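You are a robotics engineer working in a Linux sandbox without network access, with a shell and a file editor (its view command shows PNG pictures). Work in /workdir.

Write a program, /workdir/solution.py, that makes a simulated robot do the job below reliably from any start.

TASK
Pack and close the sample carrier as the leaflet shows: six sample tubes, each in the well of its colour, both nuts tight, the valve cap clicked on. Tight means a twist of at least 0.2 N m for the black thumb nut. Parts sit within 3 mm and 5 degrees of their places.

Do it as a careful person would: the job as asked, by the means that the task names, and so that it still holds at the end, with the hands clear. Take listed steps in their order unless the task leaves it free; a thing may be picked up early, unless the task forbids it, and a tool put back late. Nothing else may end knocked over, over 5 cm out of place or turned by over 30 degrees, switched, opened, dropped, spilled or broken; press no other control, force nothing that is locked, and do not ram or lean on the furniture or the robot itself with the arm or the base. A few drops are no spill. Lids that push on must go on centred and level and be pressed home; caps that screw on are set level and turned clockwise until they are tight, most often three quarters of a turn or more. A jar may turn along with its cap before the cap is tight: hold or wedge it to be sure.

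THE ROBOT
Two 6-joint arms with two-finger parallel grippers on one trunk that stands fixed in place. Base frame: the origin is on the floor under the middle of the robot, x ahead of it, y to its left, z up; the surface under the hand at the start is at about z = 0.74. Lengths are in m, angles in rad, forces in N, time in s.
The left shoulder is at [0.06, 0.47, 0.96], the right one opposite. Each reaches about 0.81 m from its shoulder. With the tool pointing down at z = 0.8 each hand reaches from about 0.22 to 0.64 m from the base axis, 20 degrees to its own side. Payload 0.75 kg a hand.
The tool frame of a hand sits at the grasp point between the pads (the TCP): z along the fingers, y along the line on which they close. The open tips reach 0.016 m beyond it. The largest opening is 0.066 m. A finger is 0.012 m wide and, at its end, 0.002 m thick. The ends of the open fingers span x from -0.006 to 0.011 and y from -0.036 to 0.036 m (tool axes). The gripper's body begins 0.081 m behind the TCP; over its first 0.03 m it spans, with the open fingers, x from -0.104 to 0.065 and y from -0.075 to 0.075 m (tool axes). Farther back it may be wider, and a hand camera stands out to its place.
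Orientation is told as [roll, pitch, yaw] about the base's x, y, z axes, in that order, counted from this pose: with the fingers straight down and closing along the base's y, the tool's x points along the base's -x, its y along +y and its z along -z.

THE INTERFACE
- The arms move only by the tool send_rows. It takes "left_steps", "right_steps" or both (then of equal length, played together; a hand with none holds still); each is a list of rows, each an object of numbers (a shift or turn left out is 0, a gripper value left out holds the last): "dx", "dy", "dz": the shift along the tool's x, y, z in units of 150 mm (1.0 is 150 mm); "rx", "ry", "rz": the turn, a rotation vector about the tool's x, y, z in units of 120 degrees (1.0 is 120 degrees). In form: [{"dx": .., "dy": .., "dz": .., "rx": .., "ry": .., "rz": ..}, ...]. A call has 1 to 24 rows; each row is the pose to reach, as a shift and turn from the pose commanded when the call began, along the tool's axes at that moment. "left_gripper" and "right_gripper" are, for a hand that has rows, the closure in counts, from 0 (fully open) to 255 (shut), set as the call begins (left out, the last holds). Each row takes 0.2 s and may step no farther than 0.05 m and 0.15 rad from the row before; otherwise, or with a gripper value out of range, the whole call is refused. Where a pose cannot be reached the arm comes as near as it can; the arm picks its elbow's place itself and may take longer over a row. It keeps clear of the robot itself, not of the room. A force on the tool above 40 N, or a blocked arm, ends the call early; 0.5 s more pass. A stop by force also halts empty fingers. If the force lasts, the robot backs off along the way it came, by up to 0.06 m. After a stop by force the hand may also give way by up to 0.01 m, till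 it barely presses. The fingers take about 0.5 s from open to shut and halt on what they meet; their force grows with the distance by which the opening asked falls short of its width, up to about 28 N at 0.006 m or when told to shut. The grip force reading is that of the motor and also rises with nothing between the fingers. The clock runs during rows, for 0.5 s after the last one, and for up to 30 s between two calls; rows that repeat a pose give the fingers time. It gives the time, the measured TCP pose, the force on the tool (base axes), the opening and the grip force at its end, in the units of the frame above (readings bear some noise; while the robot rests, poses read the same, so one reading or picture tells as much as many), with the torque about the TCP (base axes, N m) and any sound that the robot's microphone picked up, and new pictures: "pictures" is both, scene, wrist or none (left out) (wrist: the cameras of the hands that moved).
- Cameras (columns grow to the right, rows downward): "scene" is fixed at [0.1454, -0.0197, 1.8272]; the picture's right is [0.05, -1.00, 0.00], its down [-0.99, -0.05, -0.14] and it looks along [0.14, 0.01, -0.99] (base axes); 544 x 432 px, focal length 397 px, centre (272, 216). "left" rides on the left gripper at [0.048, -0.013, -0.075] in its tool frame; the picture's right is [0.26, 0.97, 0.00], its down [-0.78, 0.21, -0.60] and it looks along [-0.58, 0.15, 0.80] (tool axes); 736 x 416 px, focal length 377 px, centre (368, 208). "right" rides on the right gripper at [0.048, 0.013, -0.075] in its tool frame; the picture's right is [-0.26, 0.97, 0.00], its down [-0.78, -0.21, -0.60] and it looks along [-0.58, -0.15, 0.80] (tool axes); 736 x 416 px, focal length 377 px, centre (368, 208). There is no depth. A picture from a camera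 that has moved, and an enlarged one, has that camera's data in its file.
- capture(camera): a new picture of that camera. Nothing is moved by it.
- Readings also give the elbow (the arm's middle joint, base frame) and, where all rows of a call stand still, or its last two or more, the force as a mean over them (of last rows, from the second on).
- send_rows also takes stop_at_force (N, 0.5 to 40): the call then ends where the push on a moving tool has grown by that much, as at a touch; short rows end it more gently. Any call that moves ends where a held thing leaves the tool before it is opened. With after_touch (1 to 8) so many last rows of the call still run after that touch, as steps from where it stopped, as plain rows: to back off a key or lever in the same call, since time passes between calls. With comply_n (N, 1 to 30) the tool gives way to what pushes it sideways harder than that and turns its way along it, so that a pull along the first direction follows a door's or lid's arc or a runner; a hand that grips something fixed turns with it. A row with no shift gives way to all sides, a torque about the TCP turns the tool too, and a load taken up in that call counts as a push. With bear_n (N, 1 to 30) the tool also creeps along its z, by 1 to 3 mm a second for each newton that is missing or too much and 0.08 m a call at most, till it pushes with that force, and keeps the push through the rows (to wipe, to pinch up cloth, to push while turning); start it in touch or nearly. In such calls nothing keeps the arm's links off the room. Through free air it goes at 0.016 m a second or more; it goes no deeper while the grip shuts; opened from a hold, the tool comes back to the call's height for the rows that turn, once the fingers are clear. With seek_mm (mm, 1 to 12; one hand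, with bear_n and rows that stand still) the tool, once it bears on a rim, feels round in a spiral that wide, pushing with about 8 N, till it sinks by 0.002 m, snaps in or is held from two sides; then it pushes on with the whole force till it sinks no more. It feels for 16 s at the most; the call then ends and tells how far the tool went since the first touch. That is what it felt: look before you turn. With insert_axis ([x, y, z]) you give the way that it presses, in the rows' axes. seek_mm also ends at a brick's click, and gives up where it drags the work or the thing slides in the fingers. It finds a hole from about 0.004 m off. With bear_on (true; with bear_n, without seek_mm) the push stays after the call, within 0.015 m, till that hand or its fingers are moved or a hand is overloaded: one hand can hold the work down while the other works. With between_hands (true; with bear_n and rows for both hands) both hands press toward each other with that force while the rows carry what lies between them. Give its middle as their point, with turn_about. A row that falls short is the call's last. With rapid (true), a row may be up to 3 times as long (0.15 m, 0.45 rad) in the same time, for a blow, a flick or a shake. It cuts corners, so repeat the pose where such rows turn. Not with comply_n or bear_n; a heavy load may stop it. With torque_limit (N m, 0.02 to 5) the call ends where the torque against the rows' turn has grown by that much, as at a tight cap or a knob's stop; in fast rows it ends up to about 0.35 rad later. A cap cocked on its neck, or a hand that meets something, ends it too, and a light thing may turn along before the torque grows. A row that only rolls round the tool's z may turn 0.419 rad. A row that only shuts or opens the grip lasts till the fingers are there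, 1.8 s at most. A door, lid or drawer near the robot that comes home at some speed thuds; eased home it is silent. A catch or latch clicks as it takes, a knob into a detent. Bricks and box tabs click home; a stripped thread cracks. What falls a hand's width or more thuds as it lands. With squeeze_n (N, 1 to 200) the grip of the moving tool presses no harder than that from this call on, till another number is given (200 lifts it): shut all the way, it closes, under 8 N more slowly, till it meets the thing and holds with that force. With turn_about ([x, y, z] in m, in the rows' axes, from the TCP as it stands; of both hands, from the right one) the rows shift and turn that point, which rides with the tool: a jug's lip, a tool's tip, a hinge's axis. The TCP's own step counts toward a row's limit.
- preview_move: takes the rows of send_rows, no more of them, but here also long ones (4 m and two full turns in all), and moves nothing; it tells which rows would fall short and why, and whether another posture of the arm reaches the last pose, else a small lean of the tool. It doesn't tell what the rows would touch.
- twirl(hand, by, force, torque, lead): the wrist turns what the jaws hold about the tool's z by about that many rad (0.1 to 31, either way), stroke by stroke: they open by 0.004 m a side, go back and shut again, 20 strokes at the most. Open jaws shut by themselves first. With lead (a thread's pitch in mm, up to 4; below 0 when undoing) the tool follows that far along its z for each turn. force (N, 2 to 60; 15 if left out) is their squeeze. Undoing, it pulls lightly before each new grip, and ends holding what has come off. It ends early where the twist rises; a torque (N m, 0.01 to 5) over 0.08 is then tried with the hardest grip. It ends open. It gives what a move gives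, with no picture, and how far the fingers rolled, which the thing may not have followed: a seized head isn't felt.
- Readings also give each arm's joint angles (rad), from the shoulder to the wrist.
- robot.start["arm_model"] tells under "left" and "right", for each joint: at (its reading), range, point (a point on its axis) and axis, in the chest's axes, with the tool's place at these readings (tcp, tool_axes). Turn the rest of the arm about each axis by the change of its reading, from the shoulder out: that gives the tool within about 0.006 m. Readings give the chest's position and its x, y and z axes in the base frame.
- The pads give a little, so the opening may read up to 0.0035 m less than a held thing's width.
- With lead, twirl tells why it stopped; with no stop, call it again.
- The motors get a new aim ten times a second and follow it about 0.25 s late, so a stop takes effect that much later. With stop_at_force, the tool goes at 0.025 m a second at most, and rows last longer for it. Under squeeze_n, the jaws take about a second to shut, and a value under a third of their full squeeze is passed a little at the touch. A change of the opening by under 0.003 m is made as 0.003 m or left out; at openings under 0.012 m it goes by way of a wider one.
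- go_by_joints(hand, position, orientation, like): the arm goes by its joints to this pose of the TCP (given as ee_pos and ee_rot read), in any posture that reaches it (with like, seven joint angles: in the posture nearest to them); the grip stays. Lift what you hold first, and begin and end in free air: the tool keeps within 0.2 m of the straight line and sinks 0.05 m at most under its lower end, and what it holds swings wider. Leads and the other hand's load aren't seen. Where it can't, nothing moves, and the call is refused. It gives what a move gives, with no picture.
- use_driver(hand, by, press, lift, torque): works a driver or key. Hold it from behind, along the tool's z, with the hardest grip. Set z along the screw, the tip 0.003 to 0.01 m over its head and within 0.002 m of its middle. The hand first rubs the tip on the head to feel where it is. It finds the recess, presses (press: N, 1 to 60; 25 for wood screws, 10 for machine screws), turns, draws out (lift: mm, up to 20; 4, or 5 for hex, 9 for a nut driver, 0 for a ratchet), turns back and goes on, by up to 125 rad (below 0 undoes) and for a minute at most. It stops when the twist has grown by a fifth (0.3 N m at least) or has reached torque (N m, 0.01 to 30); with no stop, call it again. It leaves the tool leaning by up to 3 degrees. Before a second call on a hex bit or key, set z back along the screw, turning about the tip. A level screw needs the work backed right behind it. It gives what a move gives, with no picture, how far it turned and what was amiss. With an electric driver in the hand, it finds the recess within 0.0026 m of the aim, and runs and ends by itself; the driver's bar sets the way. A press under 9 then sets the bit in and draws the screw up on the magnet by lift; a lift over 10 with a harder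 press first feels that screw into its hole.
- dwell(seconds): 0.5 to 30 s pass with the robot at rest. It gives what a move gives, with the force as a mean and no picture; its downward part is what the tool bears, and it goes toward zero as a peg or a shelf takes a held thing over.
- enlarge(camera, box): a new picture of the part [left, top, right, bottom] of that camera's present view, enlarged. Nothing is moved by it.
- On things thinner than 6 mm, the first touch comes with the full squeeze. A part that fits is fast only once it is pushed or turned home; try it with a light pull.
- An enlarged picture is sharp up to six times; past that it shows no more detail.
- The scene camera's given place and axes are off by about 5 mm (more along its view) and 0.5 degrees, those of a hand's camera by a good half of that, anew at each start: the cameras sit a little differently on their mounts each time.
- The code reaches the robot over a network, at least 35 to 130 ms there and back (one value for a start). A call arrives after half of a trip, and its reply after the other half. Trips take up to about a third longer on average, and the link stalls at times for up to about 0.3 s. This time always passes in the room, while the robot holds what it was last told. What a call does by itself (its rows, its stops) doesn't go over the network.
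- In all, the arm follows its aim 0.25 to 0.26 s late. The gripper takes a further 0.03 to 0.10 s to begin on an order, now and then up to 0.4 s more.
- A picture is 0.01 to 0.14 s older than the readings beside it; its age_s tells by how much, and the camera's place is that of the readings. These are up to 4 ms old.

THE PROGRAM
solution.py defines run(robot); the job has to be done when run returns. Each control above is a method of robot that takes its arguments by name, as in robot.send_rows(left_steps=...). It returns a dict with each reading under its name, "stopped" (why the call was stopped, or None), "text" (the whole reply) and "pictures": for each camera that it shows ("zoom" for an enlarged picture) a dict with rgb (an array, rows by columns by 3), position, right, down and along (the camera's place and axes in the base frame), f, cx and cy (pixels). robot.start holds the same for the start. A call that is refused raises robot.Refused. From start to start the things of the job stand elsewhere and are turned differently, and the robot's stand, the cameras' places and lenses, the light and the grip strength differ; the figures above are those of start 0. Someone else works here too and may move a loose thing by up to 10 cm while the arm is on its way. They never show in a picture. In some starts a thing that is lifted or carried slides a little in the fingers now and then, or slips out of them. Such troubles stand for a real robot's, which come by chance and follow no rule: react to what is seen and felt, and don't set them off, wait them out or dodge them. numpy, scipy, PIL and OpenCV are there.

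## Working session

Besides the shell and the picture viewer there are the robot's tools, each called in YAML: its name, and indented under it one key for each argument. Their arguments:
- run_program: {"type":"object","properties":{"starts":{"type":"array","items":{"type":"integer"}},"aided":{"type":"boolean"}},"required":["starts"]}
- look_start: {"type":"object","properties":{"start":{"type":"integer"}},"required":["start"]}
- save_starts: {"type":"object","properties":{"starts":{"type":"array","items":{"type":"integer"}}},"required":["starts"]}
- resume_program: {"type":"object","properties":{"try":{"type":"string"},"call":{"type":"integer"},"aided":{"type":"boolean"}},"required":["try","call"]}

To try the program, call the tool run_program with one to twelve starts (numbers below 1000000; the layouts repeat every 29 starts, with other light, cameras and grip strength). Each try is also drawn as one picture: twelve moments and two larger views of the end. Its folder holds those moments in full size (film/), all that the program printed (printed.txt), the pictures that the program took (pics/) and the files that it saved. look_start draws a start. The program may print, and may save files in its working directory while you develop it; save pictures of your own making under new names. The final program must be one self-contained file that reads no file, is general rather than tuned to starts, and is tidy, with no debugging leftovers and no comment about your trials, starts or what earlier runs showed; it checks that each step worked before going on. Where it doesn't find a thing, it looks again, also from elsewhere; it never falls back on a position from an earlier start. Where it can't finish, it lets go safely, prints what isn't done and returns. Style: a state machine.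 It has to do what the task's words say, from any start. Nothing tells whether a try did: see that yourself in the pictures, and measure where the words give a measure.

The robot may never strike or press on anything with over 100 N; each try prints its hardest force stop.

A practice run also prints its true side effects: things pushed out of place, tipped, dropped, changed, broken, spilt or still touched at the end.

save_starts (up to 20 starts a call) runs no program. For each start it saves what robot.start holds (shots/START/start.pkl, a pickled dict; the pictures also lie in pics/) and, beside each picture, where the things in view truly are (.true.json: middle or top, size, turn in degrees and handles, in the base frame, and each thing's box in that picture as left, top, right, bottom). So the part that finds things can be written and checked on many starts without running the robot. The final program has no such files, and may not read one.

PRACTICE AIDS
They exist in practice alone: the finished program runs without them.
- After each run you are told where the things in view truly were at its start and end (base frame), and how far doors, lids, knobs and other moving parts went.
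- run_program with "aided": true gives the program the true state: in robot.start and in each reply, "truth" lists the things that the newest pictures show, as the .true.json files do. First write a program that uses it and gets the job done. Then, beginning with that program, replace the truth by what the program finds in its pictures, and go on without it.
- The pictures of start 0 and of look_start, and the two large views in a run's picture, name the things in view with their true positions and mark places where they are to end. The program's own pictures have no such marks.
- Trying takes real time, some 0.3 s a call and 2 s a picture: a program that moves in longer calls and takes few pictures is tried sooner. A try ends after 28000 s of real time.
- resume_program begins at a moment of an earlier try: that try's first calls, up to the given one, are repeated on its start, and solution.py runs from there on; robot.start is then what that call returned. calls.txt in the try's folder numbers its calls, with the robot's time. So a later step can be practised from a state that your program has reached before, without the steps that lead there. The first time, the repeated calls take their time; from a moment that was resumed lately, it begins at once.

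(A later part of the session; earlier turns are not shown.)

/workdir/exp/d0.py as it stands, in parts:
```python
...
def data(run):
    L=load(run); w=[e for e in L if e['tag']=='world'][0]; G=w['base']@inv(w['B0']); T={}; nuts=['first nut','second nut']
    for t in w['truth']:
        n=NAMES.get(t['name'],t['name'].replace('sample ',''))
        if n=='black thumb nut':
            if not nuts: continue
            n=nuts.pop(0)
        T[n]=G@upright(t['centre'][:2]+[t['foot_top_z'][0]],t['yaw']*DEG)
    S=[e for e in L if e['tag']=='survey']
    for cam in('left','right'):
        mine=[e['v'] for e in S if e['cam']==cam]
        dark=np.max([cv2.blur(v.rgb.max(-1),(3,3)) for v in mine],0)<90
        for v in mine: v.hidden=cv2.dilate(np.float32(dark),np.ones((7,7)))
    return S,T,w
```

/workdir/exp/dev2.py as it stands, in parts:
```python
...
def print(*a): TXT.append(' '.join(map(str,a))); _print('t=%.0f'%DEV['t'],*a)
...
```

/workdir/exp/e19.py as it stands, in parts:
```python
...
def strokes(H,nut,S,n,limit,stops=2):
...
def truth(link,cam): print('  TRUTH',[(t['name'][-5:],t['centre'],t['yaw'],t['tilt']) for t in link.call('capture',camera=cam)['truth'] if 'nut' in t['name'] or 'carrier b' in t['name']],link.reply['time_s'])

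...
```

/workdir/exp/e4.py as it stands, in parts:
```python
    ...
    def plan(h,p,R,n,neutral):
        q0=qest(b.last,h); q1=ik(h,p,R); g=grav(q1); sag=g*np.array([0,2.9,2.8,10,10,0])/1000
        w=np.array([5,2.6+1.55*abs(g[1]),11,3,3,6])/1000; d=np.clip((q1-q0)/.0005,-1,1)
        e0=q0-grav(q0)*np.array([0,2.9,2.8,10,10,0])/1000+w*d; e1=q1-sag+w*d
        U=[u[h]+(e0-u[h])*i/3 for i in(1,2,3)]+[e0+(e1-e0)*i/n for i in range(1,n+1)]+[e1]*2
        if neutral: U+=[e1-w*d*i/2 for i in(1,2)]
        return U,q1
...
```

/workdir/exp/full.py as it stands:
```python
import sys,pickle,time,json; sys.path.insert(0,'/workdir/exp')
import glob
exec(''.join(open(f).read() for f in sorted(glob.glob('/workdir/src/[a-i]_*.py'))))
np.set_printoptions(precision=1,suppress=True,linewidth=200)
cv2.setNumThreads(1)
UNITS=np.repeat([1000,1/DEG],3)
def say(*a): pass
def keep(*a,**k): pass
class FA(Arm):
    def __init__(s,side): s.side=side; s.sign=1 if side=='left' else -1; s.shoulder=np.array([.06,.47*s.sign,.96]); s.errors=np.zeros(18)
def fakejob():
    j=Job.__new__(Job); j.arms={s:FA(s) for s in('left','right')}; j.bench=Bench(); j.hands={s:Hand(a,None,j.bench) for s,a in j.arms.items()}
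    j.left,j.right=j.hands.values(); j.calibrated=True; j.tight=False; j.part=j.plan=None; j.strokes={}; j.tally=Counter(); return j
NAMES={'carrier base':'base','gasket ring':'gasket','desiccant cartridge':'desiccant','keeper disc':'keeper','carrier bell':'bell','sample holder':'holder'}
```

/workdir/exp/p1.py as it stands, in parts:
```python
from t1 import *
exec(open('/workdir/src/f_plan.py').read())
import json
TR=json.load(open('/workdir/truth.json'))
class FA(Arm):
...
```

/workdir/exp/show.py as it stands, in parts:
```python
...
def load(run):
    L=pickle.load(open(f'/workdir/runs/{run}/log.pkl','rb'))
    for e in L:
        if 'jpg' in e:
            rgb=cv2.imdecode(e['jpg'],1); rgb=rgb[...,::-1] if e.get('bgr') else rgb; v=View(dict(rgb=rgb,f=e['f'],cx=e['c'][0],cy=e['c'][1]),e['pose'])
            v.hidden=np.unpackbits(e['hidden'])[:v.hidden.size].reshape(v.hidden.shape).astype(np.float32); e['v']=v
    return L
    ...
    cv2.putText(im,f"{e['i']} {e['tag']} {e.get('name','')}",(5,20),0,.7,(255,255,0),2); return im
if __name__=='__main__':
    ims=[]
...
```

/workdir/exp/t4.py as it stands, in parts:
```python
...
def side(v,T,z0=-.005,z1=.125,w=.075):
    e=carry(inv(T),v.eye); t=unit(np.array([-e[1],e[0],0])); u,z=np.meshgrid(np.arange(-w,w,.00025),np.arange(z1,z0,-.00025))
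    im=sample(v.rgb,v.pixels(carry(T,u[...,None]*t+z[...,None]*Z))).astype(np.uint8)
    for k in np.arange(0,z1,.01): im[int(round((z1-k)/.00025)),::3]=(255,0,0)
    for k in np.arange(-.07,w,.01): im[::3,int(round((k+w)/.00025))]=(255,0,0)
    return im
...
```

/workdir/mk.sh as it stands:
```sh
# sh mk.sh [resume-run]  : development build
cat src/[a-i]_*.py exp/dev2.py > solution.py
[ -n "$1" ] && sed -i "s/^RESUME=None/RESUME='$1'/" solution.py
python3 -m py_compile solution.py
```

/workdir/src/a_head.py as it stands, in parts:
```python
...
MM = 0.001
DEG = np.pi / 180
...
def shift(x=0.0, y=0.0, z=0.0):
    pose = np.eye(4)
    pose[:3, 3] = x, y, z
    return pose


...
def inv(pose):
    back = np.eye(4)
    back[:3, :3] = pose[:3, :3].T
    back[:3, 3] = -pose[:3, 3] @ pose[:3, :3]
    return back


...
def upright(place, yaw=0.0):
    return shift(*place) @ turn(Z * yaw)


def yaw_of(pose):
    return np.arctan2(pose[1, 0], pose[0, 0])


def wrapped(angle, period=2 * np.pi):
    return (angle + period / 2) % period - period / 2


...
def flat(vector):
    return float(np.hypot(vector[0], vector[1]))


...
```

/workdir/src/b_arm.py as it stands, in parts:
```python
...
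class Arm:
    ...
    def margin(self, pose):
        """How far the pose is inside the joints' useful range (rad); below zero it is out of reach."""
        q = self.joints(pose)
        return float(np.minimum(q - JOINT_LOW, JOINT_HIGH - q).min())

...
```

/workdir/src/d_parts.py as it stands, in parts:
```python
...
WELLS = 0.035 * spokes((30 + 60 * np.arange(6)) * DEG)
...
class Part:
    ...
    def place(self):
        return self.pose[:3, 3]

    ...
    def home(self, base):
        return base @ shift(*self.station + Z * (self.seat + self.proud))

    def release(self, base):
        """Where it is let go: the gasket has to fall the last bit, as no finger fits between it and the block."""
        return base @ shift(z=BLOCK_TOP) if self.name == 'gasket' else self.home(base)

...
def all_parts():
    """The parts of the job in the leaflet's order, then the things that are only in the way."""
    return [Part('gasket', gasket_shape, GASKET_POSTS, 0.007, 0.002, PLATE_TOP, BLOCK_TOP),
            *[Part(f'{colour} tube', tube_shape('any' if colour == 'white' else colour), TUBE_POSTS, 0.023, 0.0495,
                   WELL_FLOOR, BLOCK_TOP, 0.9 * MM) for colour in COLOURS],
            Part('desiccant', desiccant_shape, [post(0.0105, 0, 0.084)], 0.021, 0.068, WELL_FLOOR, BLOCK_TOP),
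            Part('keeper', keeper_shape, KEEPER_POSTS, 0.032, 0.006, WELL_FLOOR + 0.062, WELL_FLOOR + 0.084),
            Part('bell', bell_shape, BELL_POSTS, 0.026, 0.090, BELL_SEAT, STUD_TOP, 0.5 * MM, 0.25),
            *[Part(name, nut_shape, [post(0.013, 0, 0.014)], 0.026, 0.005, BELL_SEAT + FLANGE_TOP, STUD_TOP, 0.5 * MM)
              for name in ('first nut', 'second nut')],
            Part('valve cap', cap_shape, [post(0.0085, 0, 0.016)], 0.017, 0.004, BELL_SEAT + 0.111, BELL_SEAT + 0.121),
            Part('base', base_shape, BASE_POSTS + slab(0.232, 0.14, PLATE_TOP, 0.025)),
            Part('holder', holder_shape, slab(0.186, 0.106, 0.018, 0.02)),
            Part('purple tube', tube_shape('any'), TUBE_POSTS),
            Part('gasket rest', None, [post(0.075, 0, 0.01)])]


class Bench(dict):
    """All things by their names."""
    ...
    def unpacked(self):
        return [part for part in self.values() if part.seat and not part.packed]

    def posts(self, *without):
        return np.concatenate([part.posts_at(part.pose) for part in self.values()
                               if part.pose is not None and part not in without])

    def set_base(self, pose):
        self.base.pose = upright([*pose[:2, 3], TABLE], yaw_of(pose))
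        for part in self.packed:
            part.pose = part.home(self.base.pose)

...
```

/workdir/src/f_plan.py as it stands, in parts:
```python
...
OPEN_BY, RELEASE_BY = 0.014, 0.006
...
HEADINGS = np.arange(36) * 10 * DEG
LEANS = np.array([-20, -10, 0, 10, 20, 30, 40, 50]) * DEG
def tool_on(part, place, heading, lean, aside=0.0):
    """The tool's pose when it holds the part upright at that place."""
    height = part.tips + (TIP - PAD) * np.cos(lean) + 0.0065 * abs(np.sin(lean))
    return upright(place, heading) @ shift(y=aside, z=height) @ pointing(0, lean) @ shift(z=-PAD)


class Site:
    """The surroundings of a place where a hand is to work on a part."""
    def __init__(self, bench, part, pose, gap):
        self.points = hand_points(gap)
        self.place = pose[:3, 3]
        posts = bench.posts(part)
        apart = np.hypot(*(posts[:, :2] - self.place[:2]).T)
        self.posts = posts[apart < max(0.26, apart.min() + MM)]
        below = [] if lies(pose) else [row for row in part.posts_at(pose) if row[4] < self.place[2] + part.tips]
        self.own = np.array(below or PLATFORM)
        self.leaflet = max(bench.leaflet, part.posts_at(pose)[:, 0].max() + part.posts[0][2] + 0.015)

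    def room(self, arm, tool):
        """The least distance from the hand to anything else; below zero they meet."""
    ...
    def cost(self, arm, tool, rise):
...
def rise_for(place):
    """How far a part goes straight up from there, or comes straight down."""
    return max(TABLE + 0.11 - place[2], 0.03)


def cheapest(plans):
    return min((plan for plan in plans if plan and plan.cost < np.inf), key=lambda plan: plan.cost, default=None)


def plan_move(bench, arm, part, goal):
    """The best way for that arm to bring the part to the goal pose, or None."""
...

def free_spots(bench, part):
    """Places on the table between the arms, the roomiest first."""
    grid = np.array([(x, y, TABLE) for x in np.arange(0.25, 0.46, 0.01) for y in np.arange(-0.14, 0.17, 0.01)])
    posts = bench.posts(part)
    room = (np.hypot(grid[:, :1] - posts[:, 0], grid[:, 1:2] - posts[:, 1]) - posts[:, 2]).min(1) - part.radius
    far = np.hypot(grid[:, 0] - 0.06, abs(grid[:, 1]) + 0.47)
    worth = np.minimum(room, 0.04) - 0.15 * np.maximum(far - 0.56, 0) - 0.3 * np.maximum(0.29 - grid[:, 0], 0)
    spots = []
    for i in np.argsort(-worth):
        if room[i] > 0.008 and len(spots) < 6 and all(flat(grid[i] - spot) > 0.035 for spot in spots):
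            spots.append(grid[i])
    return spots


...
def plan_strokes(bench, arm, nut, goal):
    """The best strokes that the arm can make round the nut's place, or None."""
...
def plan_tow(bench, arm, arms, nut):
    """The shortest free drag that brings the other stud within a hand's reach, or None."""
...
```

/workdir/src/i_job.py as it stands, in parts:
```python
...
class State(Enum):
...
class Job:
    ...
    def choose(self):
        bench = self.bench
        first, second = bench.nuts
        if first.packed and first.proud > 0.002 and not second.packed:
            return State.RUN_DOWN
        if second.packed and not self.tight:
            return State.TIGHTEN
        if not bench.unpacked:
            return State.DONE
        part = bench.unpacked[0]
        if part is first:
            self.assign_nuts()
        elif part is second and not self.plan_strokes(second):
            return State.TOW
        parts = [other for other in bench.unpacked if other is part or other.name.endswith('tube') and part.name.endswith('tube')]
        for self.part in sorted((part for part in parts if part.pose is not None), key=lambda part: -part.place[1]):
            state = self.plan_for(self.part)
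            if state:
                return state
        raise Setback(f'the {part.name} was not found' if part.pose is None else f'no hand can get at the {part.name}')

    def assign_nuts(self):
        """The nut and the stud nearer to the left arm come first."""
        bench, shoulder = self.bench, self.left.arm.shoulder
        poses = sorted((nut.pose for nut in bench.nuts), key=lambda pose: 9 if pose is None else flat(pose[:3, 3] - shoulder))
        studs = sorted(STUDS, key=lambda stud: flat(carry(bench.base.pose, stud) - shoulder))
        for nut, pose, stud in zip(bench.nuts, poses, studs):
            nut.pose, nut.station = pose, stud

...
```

```bash
cd /workdir; cat > exp/p4.py <<'E'
from full import *
from multiprocessing import Pool
TR=json.load(open('/workdir/truth.json'))
def world(s):
    j=fakejob(); P=j.bench; nuts=['first nut','second nut']
    for t in TR[str(s)]:
        n=NAMES.get(t['name'],t['name'].replace('sample ',''))
        if n=='black thumb nut': n=nuts.pop(0)
        if n in P: P[n].pose=upright(t['centre'][:2]+[t['foot_top_z'][0]],t['yaw']*DEG)
    for c,k in zip(('yellow','green','blue','white','orange','red'),(1,2,3,4,5,0)): P[c+' tube'].station=WELLS[k]
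    P.leaflet=P.base.place[0]+.13
    return j
def one(s):
    j=world(s); P=j.bench; out=[]; t0=time.time()
    miss=[n for n,p in P.items() if p.pose is None and n!='gasket rest']
    for n in miss: P[n].packed=bool(P[n].seat); P[n].pose=P[n].home(P.base.pose) if P[n].seat else None
    try:
      for _ in range(60):
        st=j.choose()
        if st is State.DONE: break
        if st is State.SHIFT: out.append('%s>%s%.1f'%(j.part.name[:3],j.plan.arm.side[0],j.plan.cost)); j.part.pose=j.plan.goal
        elif st is State.PICK:
            if j.plan.cost>2.5 or j.plan.arm.side!='left': out.append('%s:%s%.1f'%(j.part.name[:3],j.plan.arm.side[0],j.plan.cost))
            j.part.packed=True; j.part.proud=.0057*('nut' in j.part.name); j.part.pose=j.part.home(P.base.pose)
        elif st is State.RUN_DOWN: k=j.plan_strokes(P.nuts[0]); out.append('st1 %s l%d a%d'%(k.arm.side[0],k.lean/DEG,k.arc/DEG)); P.nuts[0].proud=.001
        elif st is State.TIGHTEN:
            for n in P.nuts: k=j.plan_strokes(n); out.append('%s l%d a%d'%(k.arm.side[0],k.lean/DEG,k.arc/DEG) if k else 'NOSTROKE')
            j.tight=True
        elif st is State.TOW:
            p=plan_tow(P,j.left.arm,j.arms.values(),P.nuts[0])
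            if not p: out.append('NOTOW'); break
            old=P.base.pose; P.set_base(p.path[-1]@inv(p.path[0])@P.base.pose); j.strokes.clear(); out.append('TOW %d base %s %d'%(len(p.path)*5,(P.base.pose-old)[:2,3]*1000,wrapped(yaw_of(P.base.pose)-yaw_of(old))/DEG))
    except (Setback,GiveUp) as e: out.append('!! %s'%e)
    print(s,'%.0fs'%(time.time()-t0),miss or '',' | '.join(out),flush=True)
if __name__=='__main__': Pool(2).map(one,list(map(int,sys.argv[1:])) or range(29),1)
E
cd exp; time python3 p4.py
```

```text
1 29s ['holder'] gas>l2.2 | gre:l2.6 | blu>r1.6 | whi>r2.2 | ora>r0.6 | red>r0.5 | kee>r0.8 | st1 l l5 a59 | sec:r1.2 | l l5 a59 | r l14 a59
0 30s  gre:l3.7 | whi>r0.6 | red>r0.6 | des>r1.1 | kee>r0.8 | st1 l l5 a60 | !! no hand can get at the second nut
2 19s  yel>r0.5 | ora>r0.5 | st1 l l5 a60 | l l5 a60 | l l5 a59
3 28s ['holder'] gas>l2.0 | red:l3.3 | blu>r0.5 | ora>r0.5 | yel>r0.6 | des>r1.8 | st1 l l5 a59 | l l5 a59 | l l5 a60
4 18s  yel>r0.5 | ora>r0.5 | whi>r0.5 | gre>r1.4 | red>r0.5 | des>r2.2 | kee>r0.9 | st1 l l5 a59 | sec:r1.8 | l l5 a59 | r l14 a60
5 14s  yel>r0.5 | gre>r2.7 | blu>r0.5 | red>r1.2 | des>r3.7 | st1 l l20 a55 | TOW 230 base [-41.9 210.6] 21 | l l5 a60 | l l5 a59
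7 18s  gre>r1.0 | whi>r0.5 | yel>r0.5 | st1 l l5 a60 | l l5 a60 | l l5 a55
6 44s  ora>r1.0 | blu>r0.5 | red>r1.1 | yel>r0.5 | whi>r0.5 | st1 l l5 a59 | sec>l0.6 | sec:r4.1 | l l5 a59 | l l5 a30
8 23s  ora>r0.6 | yel>r2.2 | red>r1.2 | blu>r0.5 | des>r0.5 | kee>r0.8 | st1 l l5 a60 | sec:r1.2 | l l5 a60 | r l10 a60
9 14s ['holder'] gas>l2.0 | red>r0.5 | gre>r0.5 | des>r3.5 | st1 l l5 a60 | TOW 230 base [-150.6   72.8] 48 | l l5 a59 | l l-5 a59
10 26s ['holder'] gas>l2.0 | red>r2.2 | whi>r0.5 | st1 l l5 a60 | sec:l3.1 | l l5 a60 | l l5 a59
11 19s  blu>r0.6 | whi>r1.9 | gre>r0.5 | ora>r0.5 | red>r1.4 | kee>r0.8 | st1 l l5 a60 | sec:r2.2 | l l5 a60 | r l20 a59
13 20s ['blue tube'] gas>l2.0 | ora>r2.5 | red>r0.7 | st1 l l5 a59 | l l5 a59 | l l0 a49
12 30s ['holder'] gas>l2.0 | gre:l3.9 | yel>r0.5 | blu>r2.2 | whi>r0.5 | ora>r0.5 | st1 l l5 a60 | sec:l3.6 | l l5 a60 | r l40 a40
14 30s  ora>r4.5 | red>r2.9 | gre>r0.5 | whi>r0.6 | des:l3.4 | st1 l l5 a60 | l l5 a60 | l l10 a59 | val>r0.7
15 24s ['holder'] gas>l2.0 | whi>r0.5 | ora>r0.5 | des:l4.6 | kee>r0.8 | st1 l l5 a59 | sec:r3.9 | l l5 a59 | r l40 a35
17 23s  red>r4.6 | ora>r2.3 | blu>r1.1 | kee>r0.8 | st1 l l5 a59 | sec>l1.3 | sec:r1.6 | l l5 a59 | r l20 a55
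16 25s  blu>r1.5 | yel>r2.3 | whi>r1.1 | ora>r0.5 | st1 l l5 a59 | !! no hand can get at the second nut
19 19s  red>r2.8 | blu>r3.9 | yel>r1.0 | des>r0.5 | kee>r0.8 | st1 l l5 a60 | sec:r1.1 | l l5 a60 | r l14 a60 | val>r3.9
18 28s  gre>r2.7 | whi>r0.5 | red>r0.5 | fir>l1.8 | st1 l l5 a60 | sec:r1.4 | l l5 a60 | r l14 a60
20 18s  red>r4.3 | blu>r0.5 | whi>r0.5 | yel>r0.6 | st1 l l5 a59 | TOW 185 base [-171.3   43.2] -11 | l l5 a59 | l l10 a49
21 16s  red>r1.6 | ora>r0.5 | st1 l l5 a59 | l l5 a59 | l l5 a59
22 23s  ora:l3.7 | st1 l l5 a60 | l l5 a60 | l l5 a60 | val:l5.2
23 20s ['holder'] gas>l2.0 | ora:l3.2 | yel>r0.5 | gre>r0.5 | st1 l l5 a60 | l l5 a60 | l l5 a59
24 16s  blu>r2.2 | gre>r0.6 | red>r0.6 | yel>r0.5 | whi>r0.5 | st1 l l5 a59 | sec:r1.3 | l l5 a59 | r l14 a59
25 20s  red>r0.5 | blu>r2.2 | yel>r0.6 | gre>r0.5 | des>r0.5 | st1 l l5 a60 | sec>l0.7 | sec:r0.8 | l l5 a60 | r l5 a60
26 14s  whi>r2.7 | red>r0.5 | yel>r1.1 | ora>r0.5 | des>r1.1 | st1 l l5 a60 | TOW 155 base [-90.5 108.4] 16 | l l5 a59 | l l10 a49 | val>r0.7
27 15s ['holder'] gas>l2.0 | yel>r1.7 | blu>r2.7 | des>r0.5 | st1 l l5 a59 | l l5 a59 | l l5 a59
28 21s ['holder'] gas>l2.0 | red:l3.5 | ora>r0.5 | whi>r1.0 | des>r0.9 | st1 l l5 a60 | !! no hand can get at the second nut
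real	5m29.885s
user	10m41.286s
sys	0m0.218s
```

```bash
cd /workdir/exp; cat > p5.py <<'E'
from p4 import *
for s in (0,16,28,12,15,6,10):
    j=world(s); P=j.bench; j.assign_nuts()
    for p in P.unpacked[:-2]: p.packed=True; p.pose=p.home(P.base.pose)
    n=P.nuts[1]; k=j.plan_strokes(n); goal=n.home(P.base.pose)
    print(s,'stud',goal[:2,3]*1000,'nut',n.place[:2]*1000,'strokes',k and (k.arm.side,k.lean/DEG,k.heading/DEG,k.arc/DEG,k.cost),[round(flat(goal[:3,3]-a.shoulder),3) for a in j.arms.values()])
    site=Site(P,n,goal,n.width+RELEASE_BY)
    for a in j.arms.values():
        for rise in (.081,.04):
            c=[(site.cost(a,tool_on(n,site.place,h,l),rise),round(h/DEG),round(l/DEG)) for h in HEADINGS for l in LEANS]; print('  ',a.side,rise,min(c))
for s in (1,3):
    j=world(s); P=j.bench; g=P['gasket']; print(g.place, plan_move(P,j.left.arm,g,g.release(P.base.pose)).cost)
E
python3 p5.py; python3 - <<'E'
import json
T=json.load(open('/workdir/truth.json'))
for s in ('0','1'): print([(t['name'],t['foot_top_z']) for t in T[s]])
E
```

```text
0 stud [451.7   0. ] nut [569. 103.] strokes ('right', np.float64(14.999999999999998), np.float64(111.0), np.float64(60.00000000000001), np.float64(1.0996036209492868)) [0.612, 0.612]
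   left 0.081 (np.float64(2.1474577980327156), 10, 40)
   left 0.04 (np.float64(2.1474577980327156), 10, 40)
   right 0.081 (np.float64(0.5815489819904597), 70, 20)
   right 0.04 (np.float64(0.5815489819904597), 70, 20)
16 stud [450.  45.] nut [581. 139.] strokes ('right', np.float64(25.0), np.float64(94.99999999999999), np.float64(59.99999999999999), np.float64(1.3825475397664329)) [0.577, 0.646]
   left 0.081 (np.float64(1.3234657589045802), 10, 40)
   left 0.04 (np.float64(1.3234657589045802), 10, 40)
   right 0.081 (np.float64(0.6566362491129708), 50, 30)
   right 0.04 (np.float64(0.6566362491129708), 50, 30)
28 stud [467.7  78.1] nut [598. 141.] strokes ('left', np.float64(5.0), np.float64(117.99999999999999), np.float64(60.00000000000001), np.float64(0.9701605295407073)) [0.566, 0.683]
   left 0.081 (np.float64(1.1360551435693291), 20, 30)
   left 0.04 (np.float64(1.1360551435693291), 20, 30)
   right 0.081 (np.float64(1.2153195362028995), 50, 40)
   right 0.04 (np.float64(1.2153195362028995), 50, 40)
12 stud [522.2  65.9] nut [635. 235.] strokes ('right', np.float64(40.0), np.float64(68.00000000000001), np.float64(35.00000000000001), np.float64(2.774002911311989)) [0.614, 0.708]
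   left 0.081 (np.float64(1.9613405231034), 10, 50)
   left 0.04 (np.float64(1.9613405231034), 10, 50)
   right 0.081 (np.float64(2.0080418795761585), 50, 40)
   right 0.04 (np.float64(2.0080418795761585), 50, 40)
15 stud [550.  45.] nut [436.  76.] strokes ('right', np.float64(40.0), np.float64(60.00000000000001), np.float64(30.000000000000004), np.float64(3.0310816698269374)) [0.649, 0.711]
   left 0.081 (np.float64(2.5267608980190217), 10, 40)
   left 0.04 (np.float64(2.5267608980190217), 10, 40)
   right 0.081 (np.float64(2.152724632485503), 50, 40)
   right 0.04 (np.float64(2.152724632485503), 50, 40)
6 stud [495.7  64. ] nut [497. 264.] strokes ('left', np.float64(5.0), np.float64(354.0), np.float64(30.000000000000018), np.float64(2.9250901880920783)) [0.596, 0.689]
   left 0.081 (inf, 0, -20)
   left 0.04 (inf, 0, -20)
   right 0.081 (np.float64(2.1519511824451922), 70, 50)
   right 0.04 (np.float64(2.1519511824451922), 70, 50)
10 stud [454.4 167.2] nut [589. 199.] strokes ('left', np.float64(5.0), np.float64(115.99999999999999), np.float64(59.99999999999998), np.float64(0.9701605295407078)) [0.497, 0.749]
   left 0.081 (np.float64(0.5661018763794221), 290, -10)
   left 0.04 (np.float64(0.5661018763794221), 290, -10)
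   right 0.081 (inf, 0, -20)
   right 0.04 (inf, 0, -20)
[0.3 0.3 0.8] 3.0609724082799152
[0.4 0.5 0.8] 3.0611964861002994
[('carrier base', [0.74, 0.778]), ('gasket ring', [0.75, 0.756]), ('desiccant cartridge', [0.74, 0.824]), ('keeper disc', [0.74, 0.759]), ('carrier bell', [0.74, 0.861]), ('red sample tube', [0.74, 0.802]), ('yellow sample tube', [0.74, 0.802]), ('green sample tube', [0.74, 0.802]), ('blue sample tube', [0.74, 0.802]), ('white sample tube', [0.74, 0.802]), ('orange sample tube', [0.74, 0.802]), ('black thumb nut', [0.74, 0.754]), ('black thumb nut', [0.74, 0.754]), ('valve cap', [0.74, 0.756]), ('purple sample tube', [0.744, 0.806]), ('sample holder', [0.74, 0.758])]
[('carrier base', [0.74, 0.778]), ('gasket ring', [0.75, 0.756]), ('desiccant cartridge', [0.74, 0.824]), ('keeper disc', [0.74, 0.759]), ('carrier bell', [0.74, 0.861]), ('red sample tube', [0.74, 0.802]), ('yellow sample tube', [0.74, 0.802]), ('green sample tube', [0.74, 0.802]), ('blue sample tube', [0.74, 0.802]), ('white sample tube', [0.74, 0.802]), ('orange sample tube', [0.74, 0.802]), ('black thumb nut', [0.74, 0.754]), ('black thumb nut', [0.74, 0.754]), ('valve cap', [0.74, 0.756]), ('purple sample tube', [0.744, 0.806]), ('gasket rest', [0.74, 0.75])]
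```

```bash
cd /workdir/exp; cat > p5.py <<'E'
from p4 import *
for s in (0,16,28,12,10):
    j=world(s); P=j.bench; j.assign_nuts(); n=P.nuts[1]; a=j.left.arm
    print(s,'base',P.base.place[:2]*1000,'nut',n.place[:2]*1000,'leaflet',P.leaflet,flat(n.place-a.shoulder))
    for k in (0,1):
        if k:
            for p in P.unpacked[:-2]: p.packed=True; p.pose=p.home(P.base.pose)
        site=Site(P,n,n.pose,n.width+OPEN_BY)
        c=sorted((round(site.cost(a,tool_on(n,site.place,h,l),.11),1),round(h/DEG),round(l/DEG)) for h in HEADINGS for l in LEANS); print('  ',c[:6])
    c=[(round(h/DEG),round(l/DEG),round(a.margin(t),2),round(a.margin(shift(z=.11)@t),2),round(site.room(a,t)*1000)) for h in HEADINGS for l in LEANS for t in [tool_on(n,site.place,h,l)] if a.margin(t)>0]; print(c)
E
python3 p5.py; python3 - <<'E'
import json
T=json.load(open('/workdir/truth.json'))
for s in range(29): print(s,[(round(t['centre'][0]*1000),round(t['centre'][1]*1000)) for t in T[str(s)] if t['name'] in('carrier base','black thumb nut','valve cap')])
E
```

```text
0 base [450.  95.] nut [569. 103.] leaflet 0.5800000000000001 0.6275109560796528
   [(np.float64(0.3), 320, 30), (np.float64(0.3), 330, 30), (np.float64(0.4), 310, 30), (np.float64(0.5), 340, 30), (np.float64(0.7), 300, 30), (np.float64(0.8), 350, 30)]
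   [(inf, 0, -20), (inf, 0, -10), (inf, 0, 0), (inf, 0, 10), (inf, 0, 20), (inf, 0, 30)]
[(0, 20, 0.1, 0.17, -28), (0, 30, 0.17, 0.35, -38), (0, 40, 0.2, 0.41, -53), (0, 50, 0.17, 0.43, -53), (10, 20, 0.05, 0.06, -29), (10, 30, 0.12, 0.29, -39), (10, 40, 0.14, 0.34, -55), (10, 50, 0.13, 0.35, -53), (20, 30, 0.05, 0.15, -44), (20, 40, 0.06, 0.25, -47), (20, 50, 0.05, 0.26, -48), (100, -20, 0.06, 0.08, -14), (110, -20, 0.1, 0.19, -20), (120, -20, 0.13, 0.26, -26), (130, -20, 0.11, 0.08, -26), (160, -20, 0.15, 0.11, -28), (170, -20, 0.13, 0.25, -32), (180, -20, 0.1, 0.17, -35), (190, -20, 0.05, 0.06, -34), (270, 30, 0.06, 0.18, -16), (270, 40, 0.08, 0.27, -20), (270, 50, 0.06, 0.27, -25), (280, 20, 0.06, 0.08, -14), (280, 30, 0.13, 0.3, -12), (280, 40, 0.16, 0.35, -10), (280, 50, 0.15, 0.37, -11), (290, 20, 0.1, 0.19, -20), (290, 30, 0.18, 0.36, -20), (290, 40, 0.21, 0.42, -19), (290, 50, 0.14, 0.42, -17), (300, 20, 0.13, 0.26, -26), (300, 30, 0.22, 0.4, -28), (300, 40, 0.21, 0.37, -28), (310, 20, 0.15, 0.3, -26), (310, 30, 0.24, 0.43, -34), (310, 40, 0.06, 0.24, -39), (320, 20, 0.16, 0.32, -20), (320, 30, 0.25, 0.44, -31), (330, 20, 0.16, 0.32, -15), (330, 30, 0.25, 0.44, -24), (340, 20, 0.15, 0.3, -29), (340, 30, 0.24, 0.42, -33), (340, 40, 0.08, 0.26, -33), (350, 20, 0.13, 0.25, -33), (350, 30, 0.21, 0.4, -45), (350, 40, 0.23, 0.39, -52)]
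16 base [450. 140.] nut [581. 139.] leaflet 0.5800000000000001 0.6172535945622349
   [(np.float64(0.4), 310, 30), (np.float64(0.4), 340, 30), (np.float64(0.5), 320, 30), (np.float64(0.5), 350, 30), (np.float64(0.6), 300, 30), (np.float64(0.6), 330, 30)]
   [(inf, 0, -20), (inf, 0, -10), (inf, 0, 0), (inf, 0, 10), (inf, 0, 20), (inf, 0, 30)]
[(0, 10, 0.02, -0.07, -6), (0, 20, 0.15, 0.3, -21), (0, 30, 0.22, 0.41, -35), (0, 40, 0.25, 0.46, -43), (0, 50, 0.06, 0.37, -47), (10, 20, 0.12, 0.22, -23), (10, 30, 0.18, 0.36, -37), (10, 40, 0.2, 0.4, -46), (10, 50, 0.19, 0.41, -50), (20, 20, 0.07, 0.11, -22), (20, 30, 0.12, 0.29, -31), (20, 40, 0.13, 0.33, -35), (20, 50, 0.11, 0.33, -40), (30, 20, 0.0, -0.06, -12), (30, 30, 0.04, 0.14, -18), (30, 40, 0.04, 0.23, -32), (30, 50, 0.01, 0.22, -49), (90, -20, 0.04, 0.03, -12), (100, -20, 0.09, 0.17, -6), (110, -20, 0.14, 0.26, -12), (110, -10, 0.01, -0.11, -11), (120, -20, 0.17, 0.33, -18), (120, -10, 0.03, -0.04, -11), (130, -20, 0.19, 0.16, -17), (130, -10, 0.05, -0.0, -6), (160, -20, 0.08, 0.04, -32), (160, -10, 0.01, -0.01, -13), (170, -20, 0.18, 0.26, -36), (170, -10, 0.04, -0.02, -13), (180, -20, 0.15, 0.3, -36), (180, -10, 0.02, -0.07, -13), (190, -20, 0.12, 0.22, -36), (200, -20, 0.07, 0.11, -32), (210, -20, 0.0, -0.06, -16), (270, 20, 0.04, 0.03, -12), (270, 30, 0.08, 0.23, -16), (270, 40, 0.09, 0.28, -20), (270, 50, 0.06, 0.28, -25), (280, 20, 0.09, 0.17, -6), (280, 30, 0.15, 0.32, -6), (280, 40, 0.17, 0.36, -7), (280, 50, 0.15, 0.37, -11), (290, 10, 0.01, -0.11, -11), (290, 20, 0.14, 0.26, -12), (290, 30, 0.2, 0.38, -12), (290, 40, 0.23, 0.43, -12), (290, 50, 0.16, 0.41, -12), (300, 10, 0.03, -0.04, -11), (300, 20, 0.17, 0.33, -18), (300, 30, 0.24, 0.43, -22), (300, 40, 0.24, 0.4, -22), (310, 10, 0.05, -0.0, -8), (310, 20, 0.19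, 0.35, -18), (310, 30, 0.27, 0.46, -28), (310, 40, 0.09, 0.26, -35), (320, 10, 0.06, 0.02, -2), (320, 20, 0.2, 0.37, -11), (320, 30, 0.22, 0.45, -24), (330, 10, 0.06, 0.03, -6), (330, 20, 0.2, 0.37, -13), (330, 30, 0.21, 0.44, -17), (340, 10, 0.05, 0.01, -11), (340, 20, 0.2, 0.36, -22), (340, 30, 0.25, 0.47, -33), (340, 40, 0.01, 0.2, -36), (350, 10, 0.04, -0.02, -9), (350, 20, 0.18, 0.34, -22), (350, 30, 0.26, 0.44, -37), (350, 40, 0.16, 0.32, -45)]
28 base [471. 173.] nut [598. 141.] leaflet 0.601 0.6306227081226936
   [(np.float64(0.4), 320, 30), (np.float64(0.4), 330, 30), (np.float64(0.5), 340, 30), (np.float64(0.6), 310, 30), (np.float64(0.7), 350, 30), (np.float64(1.0), 300, 30)]
   [(inf, 0, -20), (inf, 0, -10), (inf, 0, 0), (inf, 0, 10), (inf, 0, 20), (inf, 0, 30)]
[(0, 20, 0.1, 0.18, -24), (0, 30, 0.18, 0.36, -37), (0, 40, 0.22, 0.42, -45), (0, 50, 0.11, 0.39, -48), (10, 20, 0.06, 0.08, -20), (10, 30, 0.13, 0.31, -26), (10, 40, 0.16, 0.36, -32), (10, 50, 0.16, 0.38, -43), (20, 30, 0.07, 0.2, -22), (20, 40, 0.09, 0.28, -36), (20, 50, 0.08, 0.29, -49), (100, -20, 0.02, -0.02, -15), (110, -20, 0.07, 0.11, -18), (120, -20, 0.11, 0.2, -15), (130, -20, 0.13, 0.17, -7), (160, -20, 0.04, 0.01, -36), (170, -20, 0.13, 0.23, -36), (180, -20, 0.1, 0.18, -36), (190, -20, 0.06, 0.08, -28), (270, 30, 0.01, 0.05, -16), (270, 40, 0.02, 0.2, -20), (270, 50, 0.0, 0.21, -25), (280, 20, 0.02, -0.02, -15), (280, 30, 0.09, 0.24, -15), (280, 40, 0.11, 0.3, -15), (280, 50, 0.1, 0.32, -15), (290, 20, 0.07, 0.11, -18), (290, 30, 0.15, 0.32, -26), (290, 40, 0.18, 0.38, -26), (290, 50, 0.17, 0.4, -26), (300, 20, 0.11, 0.2, -18), (300, 30, 0.19, 0.37, -28), (300, 40, 0.23, 0.44, -37), (300, 50, 0.05, 0.33, -40), (310, 20, 0.13, 0.26, -11), (310, 30, 0.22, 0.41, -22), (310, 40, 0.13, 0.3, -36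), (320, 20, 0.15, 0.29, -18), (320, 30, 0.24, 0.43, -23), (330, 20, 0.15, 0.3, -24), (330, 30, 0.24, 0.43, -36), (340, 20, 0.15, 0.28, -21), (340, 30, 0.24, 0.42, -36), (340, 40, 0.03, 0.23, -44), (350, 20, 0.13, 0.24, -21), (350, 30, 0.21, 0.4, -35), (350, 40, 0.17, 0.34, -43)]
12 base [509. 160.] nut [635. 235.] leaflet 0.639 0.6211682541791717
   [(np.float64(0.4), 320, 30), (np.float64(0.4), 330, 30), (np.float64(0.4), 350, 30), (np.float64(0.5), 0, 30), (np.float64(0.5), 340, 30), (np.float64(0.7), 310, 30)]
   [(np.float64(0.7), 310, 30), (np.float64(0.9), 310, 40), (np.float64(1.0), 320, 30), (np.float64(1.1), 300, 30), (np.float64(1.2), 300, 40), (np.float64(1.2), 310, 20)]
[(0, 10, 0.02, -0.09, -6), (0, 20, 0.17, 0.32, 0), (0, 30, 0.24, 0.43, -14), (0, 40, 0.17, 0.33, -27), (10, 20, 0.14, 0.27, -9), (10, 30, 0.21, 0.39, -17), (10, 40, 0.24, 0.45, -23), (10, 50, 0.07, 0.39, -31), (20, 20, 0.1, 0.18, -10), (20, 30, 0.17, 0.34, -22), (20, 40, 0.19, 0.39, -30), (20, 50, 0.18, 0.4, -35), (30, 20, 0.05, 0.06, -8), (30, 30, 0.1, 0.27, -19), (30, 40, 0.12, 0.31, -28), (30, 50, 0.1, 0.32, -32), (40, 30, 0.02, 0.09, -21), (40, 40, 0.03, 0.21, -30), (100, -20, 0.01, -0.03, -4), (110, -20, 0.07, 0.12, 1), (120, -20, 0.12, 0.22, 8), (130, -20, 0.15, 0.3, 10), (130, -10, 0.01, -0.12, 7), (140, -20, 0.17, 0.16, 3), (140, -10, 0.03, -0.07, 4), (170, -20, 0.07, 0.04, -1), (170, -10, 0.0, -0.05, 10), (180, -20, 0.17, 0.25, -7), (180, -10, 0.02, -0.09, -7), (190, -20, 0.14, 0.27, -30), (200, -20, 0.1, 0.18, -36), (210, -20, 0.05, 0.06, -36), (280, 20, 0.01, -0.03, -4), (280, 30, 0.06, 0.18, -4), (280, 40, 0.07, 0.26, -7), (280, 50, 0.05, 0.26, -11), (290, 20, 0.07, 0.12, 1), (290, 30, 0.13, 0.31, 5), (290, 40, 0.15, 0.35, 8), (290, 50, 0.14, 0.36, 6), (300, 20, 0.12, 0.22, 8), (300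, 30, 0.19, 0.37, 10), (300, 40, 0.21, 0.42, 10), (300, 50, 0.18, 0.42, 10), (310, 10, 0.01, -0.12, 7), (310, 20, 0.15, 0.3, 10), (310, 30, 0.23, 0.41, 10), (310, 40, 0.25, 0.41, 10), (320, 10, 0.03, -0.07, 0), (320, 20, 0.17, 0.33, 3), (320, 30, 0.25, 0.44, 4), (320, 40, 0.1, 0.27, 3), (330, 10, 0.03, -0.04, -6), (330, 20, 0.19, 0.35, -6), (330, 30, 0.24, 0.46, -7), (340, 10, 0.04, -0.04, -9), (340, 20, 0.19, 0.35, -10), (340, 30, 0.22, 0.45, -18), (350, 10, 0.03, -0.05, -9), (350, 20, 0.18, 0.34, -5), (350, 30, 0.26, 0.45, -18), (350, 40, 0.02, 0.21, -32)]
10 base [461. 262.] nut [589. 199.] leaflet 0.591 0.5943753023132774
   [(np.float64(0.3), 320, 20), (np.float64(0.3), 330, 20), (np.float64(0.3), 340, 20), (np.float64(0.3), 350, 20), (np.float64(0.4), 0, 20), (np.float64(0.4), 310, 20)]
   [(np.float64(2.3), 200, -10), (np.float64(3.1), 50, 20), (np.float64(3.1), 190, -10), (np.float64(3.1), 230, -20), (np.float64(3.2), 50, 30), (np.float64(3.4), 310, 10)]
[(0, 10, 0.15, 0.24, -6), (0, 20, 0.25, 0.43, -8), (0, 30, 0.31, 0.51, -14), (0, 40, 0.2, 0.35, -25), (10, 10, 0.14, 0.21, -9), (10, 20, 0.23, 0.4, -4), (10, 30, 0.28, 0.47, -17), (10, 40, 0.29, 0.51, -32), (10, 50, 0.06, 0.34, -46), (20, 10, 0.11, 0.16, -9), (20, 20, 0.19, 0.36, -11), (20, 30, 0.23, 0.42, -22), (20, 40, 0.24, 0.45, -32), (20, 50, 0.22, 0.43, -32), (30, 10, 0.09, 0.1, -6), (30, 20, 0.15, 0.29, -11), (30, 30, 0.18, 0.36, -16), (30, 40, 0.17, 0.37, -16), (30, 50, 0.14, 0.36, -16), (40, 10, 0.06, 0.02, -3), (40, 20, 0.1, 0.18, -4), (40, 30, 0.11, 0.28, -4), (40, 40, 0.09, 0.28, -4), (40, 50, 0.05, 0.26, -4), (50, 10, 0.02, -0.09, 4), (50, 20, 0.03, 0.02, 4), (50, 30, 0.02, 0.09, 4), (80, -20, 0.06, 0.09, -20), (80, -10, 0.04, -0.04, -15), (90, -20, 0.12, 0.23, -12), (90, -10, 0.07, 0.05, -10), (100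, -20, 0.17, 0.33, -9), (100, -10, 0.1, 0.13, -7), (110, -20, 0.21, 0.37, -6), (110, -10, 0.12, 0.18, -5), (120, -20, 0.24, 0.41, -3), (120, -10, 0.14, 0.23, -3), (130, -20, 0.26, 0.29, -24), (130, -10, 0.16, 0.2, -13), (140, -20, 0.11, 0.06, -36), (140, -10, 0.02, 0.01, -13), (170, -20, 0.21, 0.16, -36), (170, -10, 0.11, 0.09, -13), (180, -20, 0.25, 0.38, -19), (180, -10, 0.15, 0.24, -13), (190, -20, 0.23, 0.4, -1), (190, -10, 0.14, 0.21, 2), (200, -20, 0.19, 0.36, -8), (200, -10, 0.11, 0.16, 6), (210, -20, 0.15, 0.29, -9), (210, -10, 0.09, 0.1, -1), (220, -20, 0.1, 0.18, -4), (220, -10, 0.06, 0.02, -2), (230, -20, 0.03, 0.02, 4), (230, -10, 0.02, -0.09, 4), (260, 10, 0.04, -0.04, -15), (260, 20, 0.06, 0.09, -20), (260, 30, 0.06, 0.18, -25), (260, 40, 0.03, 0.22, -31), (270, 10, 0.07, 0.05, -10), (270, 20, 0.12, 0.23, -12), (270, 30, 0.14, 0.31, -16), (270, 40, 0.13, 0.32, -20), (270, 50, 0.09, 0.31, -25), (280, 10, 0.1, 0.13, -7), (280, 20, 0.17, 0.33, -11), (280, 30, 0.2, 0.38, -19), (280, 40, 0.2, 0.41, -20), (280, 50, 0.18, 0.4, -20), (290, 10, 0.12, 0.18, -5), (290, 20, 0.21, 0.37, -11), (290, 30, 0.25, 0.44, -22), (290, 40, 0.26, 0.47, -32), (290, 50, 0.18, 0.39, -36), (300, 10, 0.14, 0.23, 0), (300, 20, 0.24, 0.41, -4), (300, 30, 0.29, 0.49, -17), (300, 40, 0.3, 0.44, -32), (310, 10, 0.16, 0.26, 1), (310, 20, 0.26, 0.44, -10), (310, 30, 0.27, 0.49, -17), (310, 40, 0.14, 0.29, -22), (320, 10, 0.17, 0.28, -1), (320, 20, 0.28, 0.45, -15), (320, 30, 0.19, 0.42, -26), (330, 10, 0.17, 0.29, -6), (330, 20, 0.28, 0.46, -12), (330, 30, 0.14, 0.38, -23), (340, 10, 0.17, 0.28, -9), (340, 20, 0.28, 0.46, -13), (340, 30, 0.15, 0.39, -24), (350, 10, 0.16, 0.27, -9), (350, 20, 0.27, 0.45, -15), (350, 30, 0.22, 0.44, -25), (350, 40, 0.05, 0.21, -32)]
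0 [(450, 95), (268, 39), (569, 103), (306, 132)]
1 [(450, 90), (304, 92), (312, 455), (233, 134)]
2 [(438, 201), (248, 302), (260, 48), (480, 52)]
3 [(476, 185), (402, 347), (613, 308), (351, 86)]
4 [(500, 40), (363, 105), (292, 196), (359, -84)]
5 [(605, 187), (470, 324), (370, 375), (475, 182)]
6 [(407, 98), (410, 289), (497, 264), (207, 96)]
7 [(455, 162), (586, 209), (319, 182), (248, 205)]
8 [(446, 71), (331, 76), (312, 176), (286, 35)]
9 [(588, 157), (469, 356), (317, 245), (530, 330)]
10 [(461, 262), (294, 320), (589, 199), (391, 97)]
11 [(496, 62), (310, 185), (339, 132), (358, 67)]
12 [(509, 160), (363, 112), (635, 235), (294, -55)]
13 [(450, 140), (320, 147), (458, 334), (520, 305)]
14 [(490, 261), (304, 243), (313, 105), (418, -126)]
15 [(550, 140), (436, 76), (389, 222), (334, -89)]
16 [(450, 140), (294, 207), (581, 139), (342, 269)]
17 [(500, 90), (387, 280), (625, 200), (441, -71)]
18 [(415, 128), (537, 183), (244, -97), (286, 90)]
19 [(480, 93), (450, -74), (348, 181), (595, -7)]
20 [(568, 112), (541, 261), (405, 304), (371, 254)]
21 [(476, 270), (247, 191), (282, -21), (462, 437)]
22 [(502, 234), (387, 190), (368, 138), (645, 241)]
23 [(474, 218), (364, 336), (296, 194), (407, 23)]
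24 [(450, 90), (353, 433), (330, 85), (263, 192)]
25 [(440, 63), (281, 242), (337, 256), (324, 107)]
26 [(551, 142), (350, 255), (351, 28), (407, -181)]
27 [(450, 190), (462, 353), (364, 357), (407, -14)]
28 [(471, 173), (458, 551), (598, 141), (318, 286)]
```

View /workdir/start0/pics/000_scene.png

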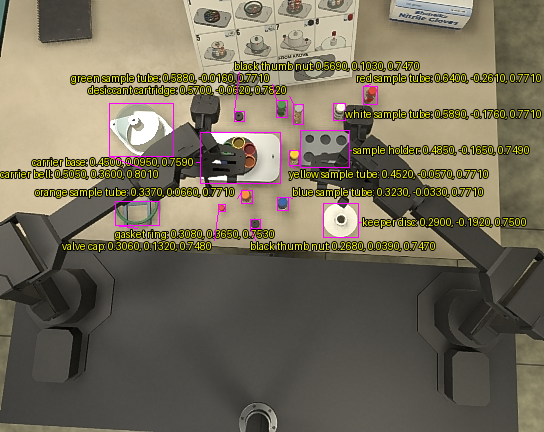

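```bash
cd /workdir; python3 - <<'E'
def sub(f,a,b,n=1):
    s=open(f).read(); assert s.count(a)>=1,(f,a); open(f,'w').write(s.replace(a,b,n))
sub('src/f_plan.py',"""        apart = np.hypot(*(posts[:, :2] - self.place[:2]).T)
""","""        posts[posts[:, 4] < self.place[2] + MM, 4] -= 0.005
        apart = np.hypot(*(posts[:, :2] - self.place[:2]).T)
""")
sub('src/f_plan.py',"""def free_spots(""",'''def shut_in(bench, arms, part):
    """Whether the carrier, once closed, would keep the hands from the part."""
    closed = Bench()
    closed.set_base(bench.base.pose)
    closed['bell'].pose, closed.leaflet = closed['bell'].home(closed.base.pose), bench.leaflet
    site = Site(closed, part, part.pose, part.width + OPEN_BY)
    return all(site.cost(arm, tool_on(part, part.place, heading, lean), rise_for(part.place)) > 1.6
               for arm in arms for lean in LEANS for heading in HEADINGS)


def free_spots(''')
sub('src/i_job.py',"""        part = bench.unpacked[0]
        if part is first:""","""        if not bench['bell'].packed and self.plan_fetching():
            return State.SHIFT
        part = bench.unpacked[0]
        if part is first:""")
sub('src/i_job.py',"""    def assign_nuts(self):""",'''    def plan_fetching(self):
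        """Plans to bring forward a nut or the cap from behind the base while that is still open."""
        bench, arms = self.bench, self.arms.values()
        for self.part in bench.unpacked[-3:]:
            part = self.part
            if part.pose is not None and part.place[0] > bench.base.place[0] + 0.03 and shut_in(bench, arms, part):
                self.plan = cheapest(plan_move(bench, arm, part, upright(spot)) for arm in arms for spot in free_spots(bench, part)[:2])
                if self.plan and self.plan.cost < 3:
                    return True
        return False

    def assign_nuts(self):''')
E
cd exp; python3 p4.py 0 16 28 10 17 3 19 22; cd ..; sh mk.sh
```

```text
16 17s  sec>l1.1 | blu>r1.6 | yel>r2.4 | whi>r1.2 | ora>r0.5 | st1 l l5 a59 | sec:r1.3 | l l5 a59 | l l0 a49
0 21s  sec>l1.5 | gre:l3.7 | whi>r0.6 | red>r0.6 | des>r0.9 | kee>r0.8 | st1 l l5 a60 | sec:r1.0 | l l5 a60 | r l14 a59
10 12s ['holder'] sec>l0.7 | red>r2.3 | whi>r0.5 | st1 l l5 a60 | l l5 a60 | l l5 a59
28 19s ['holder'] sec>l1.4 | red:l3.5 | ora>r0.5 | whi>r1.0 | des>r1.0 | st1 l l5 a60 | l l5 a60 | l l5 a60
17 18s  red>r4.6 | ora>r2.3 | blu>r1.1 | kee>r0.8 | st1 l l5 a59 | sec>l1.3 | sec:r1.3 | l l5 a59 | r l20 a55
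3 19s ['holder'] red:l3.3 | blu>r0.5 | ora>r0.5 | yel>r0.6 | des>r1.8 | st1 l l5 a59 | l l5 a59 | l l5 a60
22 16s  val>l1.5 | ora:l3.7 | st1 l l5 a60 | l l5 a60 | l l5 a60
19 34s  red>r2.8 | blu>r3.9 | yel>r1.0 | des>r0.5 | kee>r0.8 | st1 l l5 a60 | sec:r0.8 | l l5 a60 | r l14 a60 | val>r3.9
```

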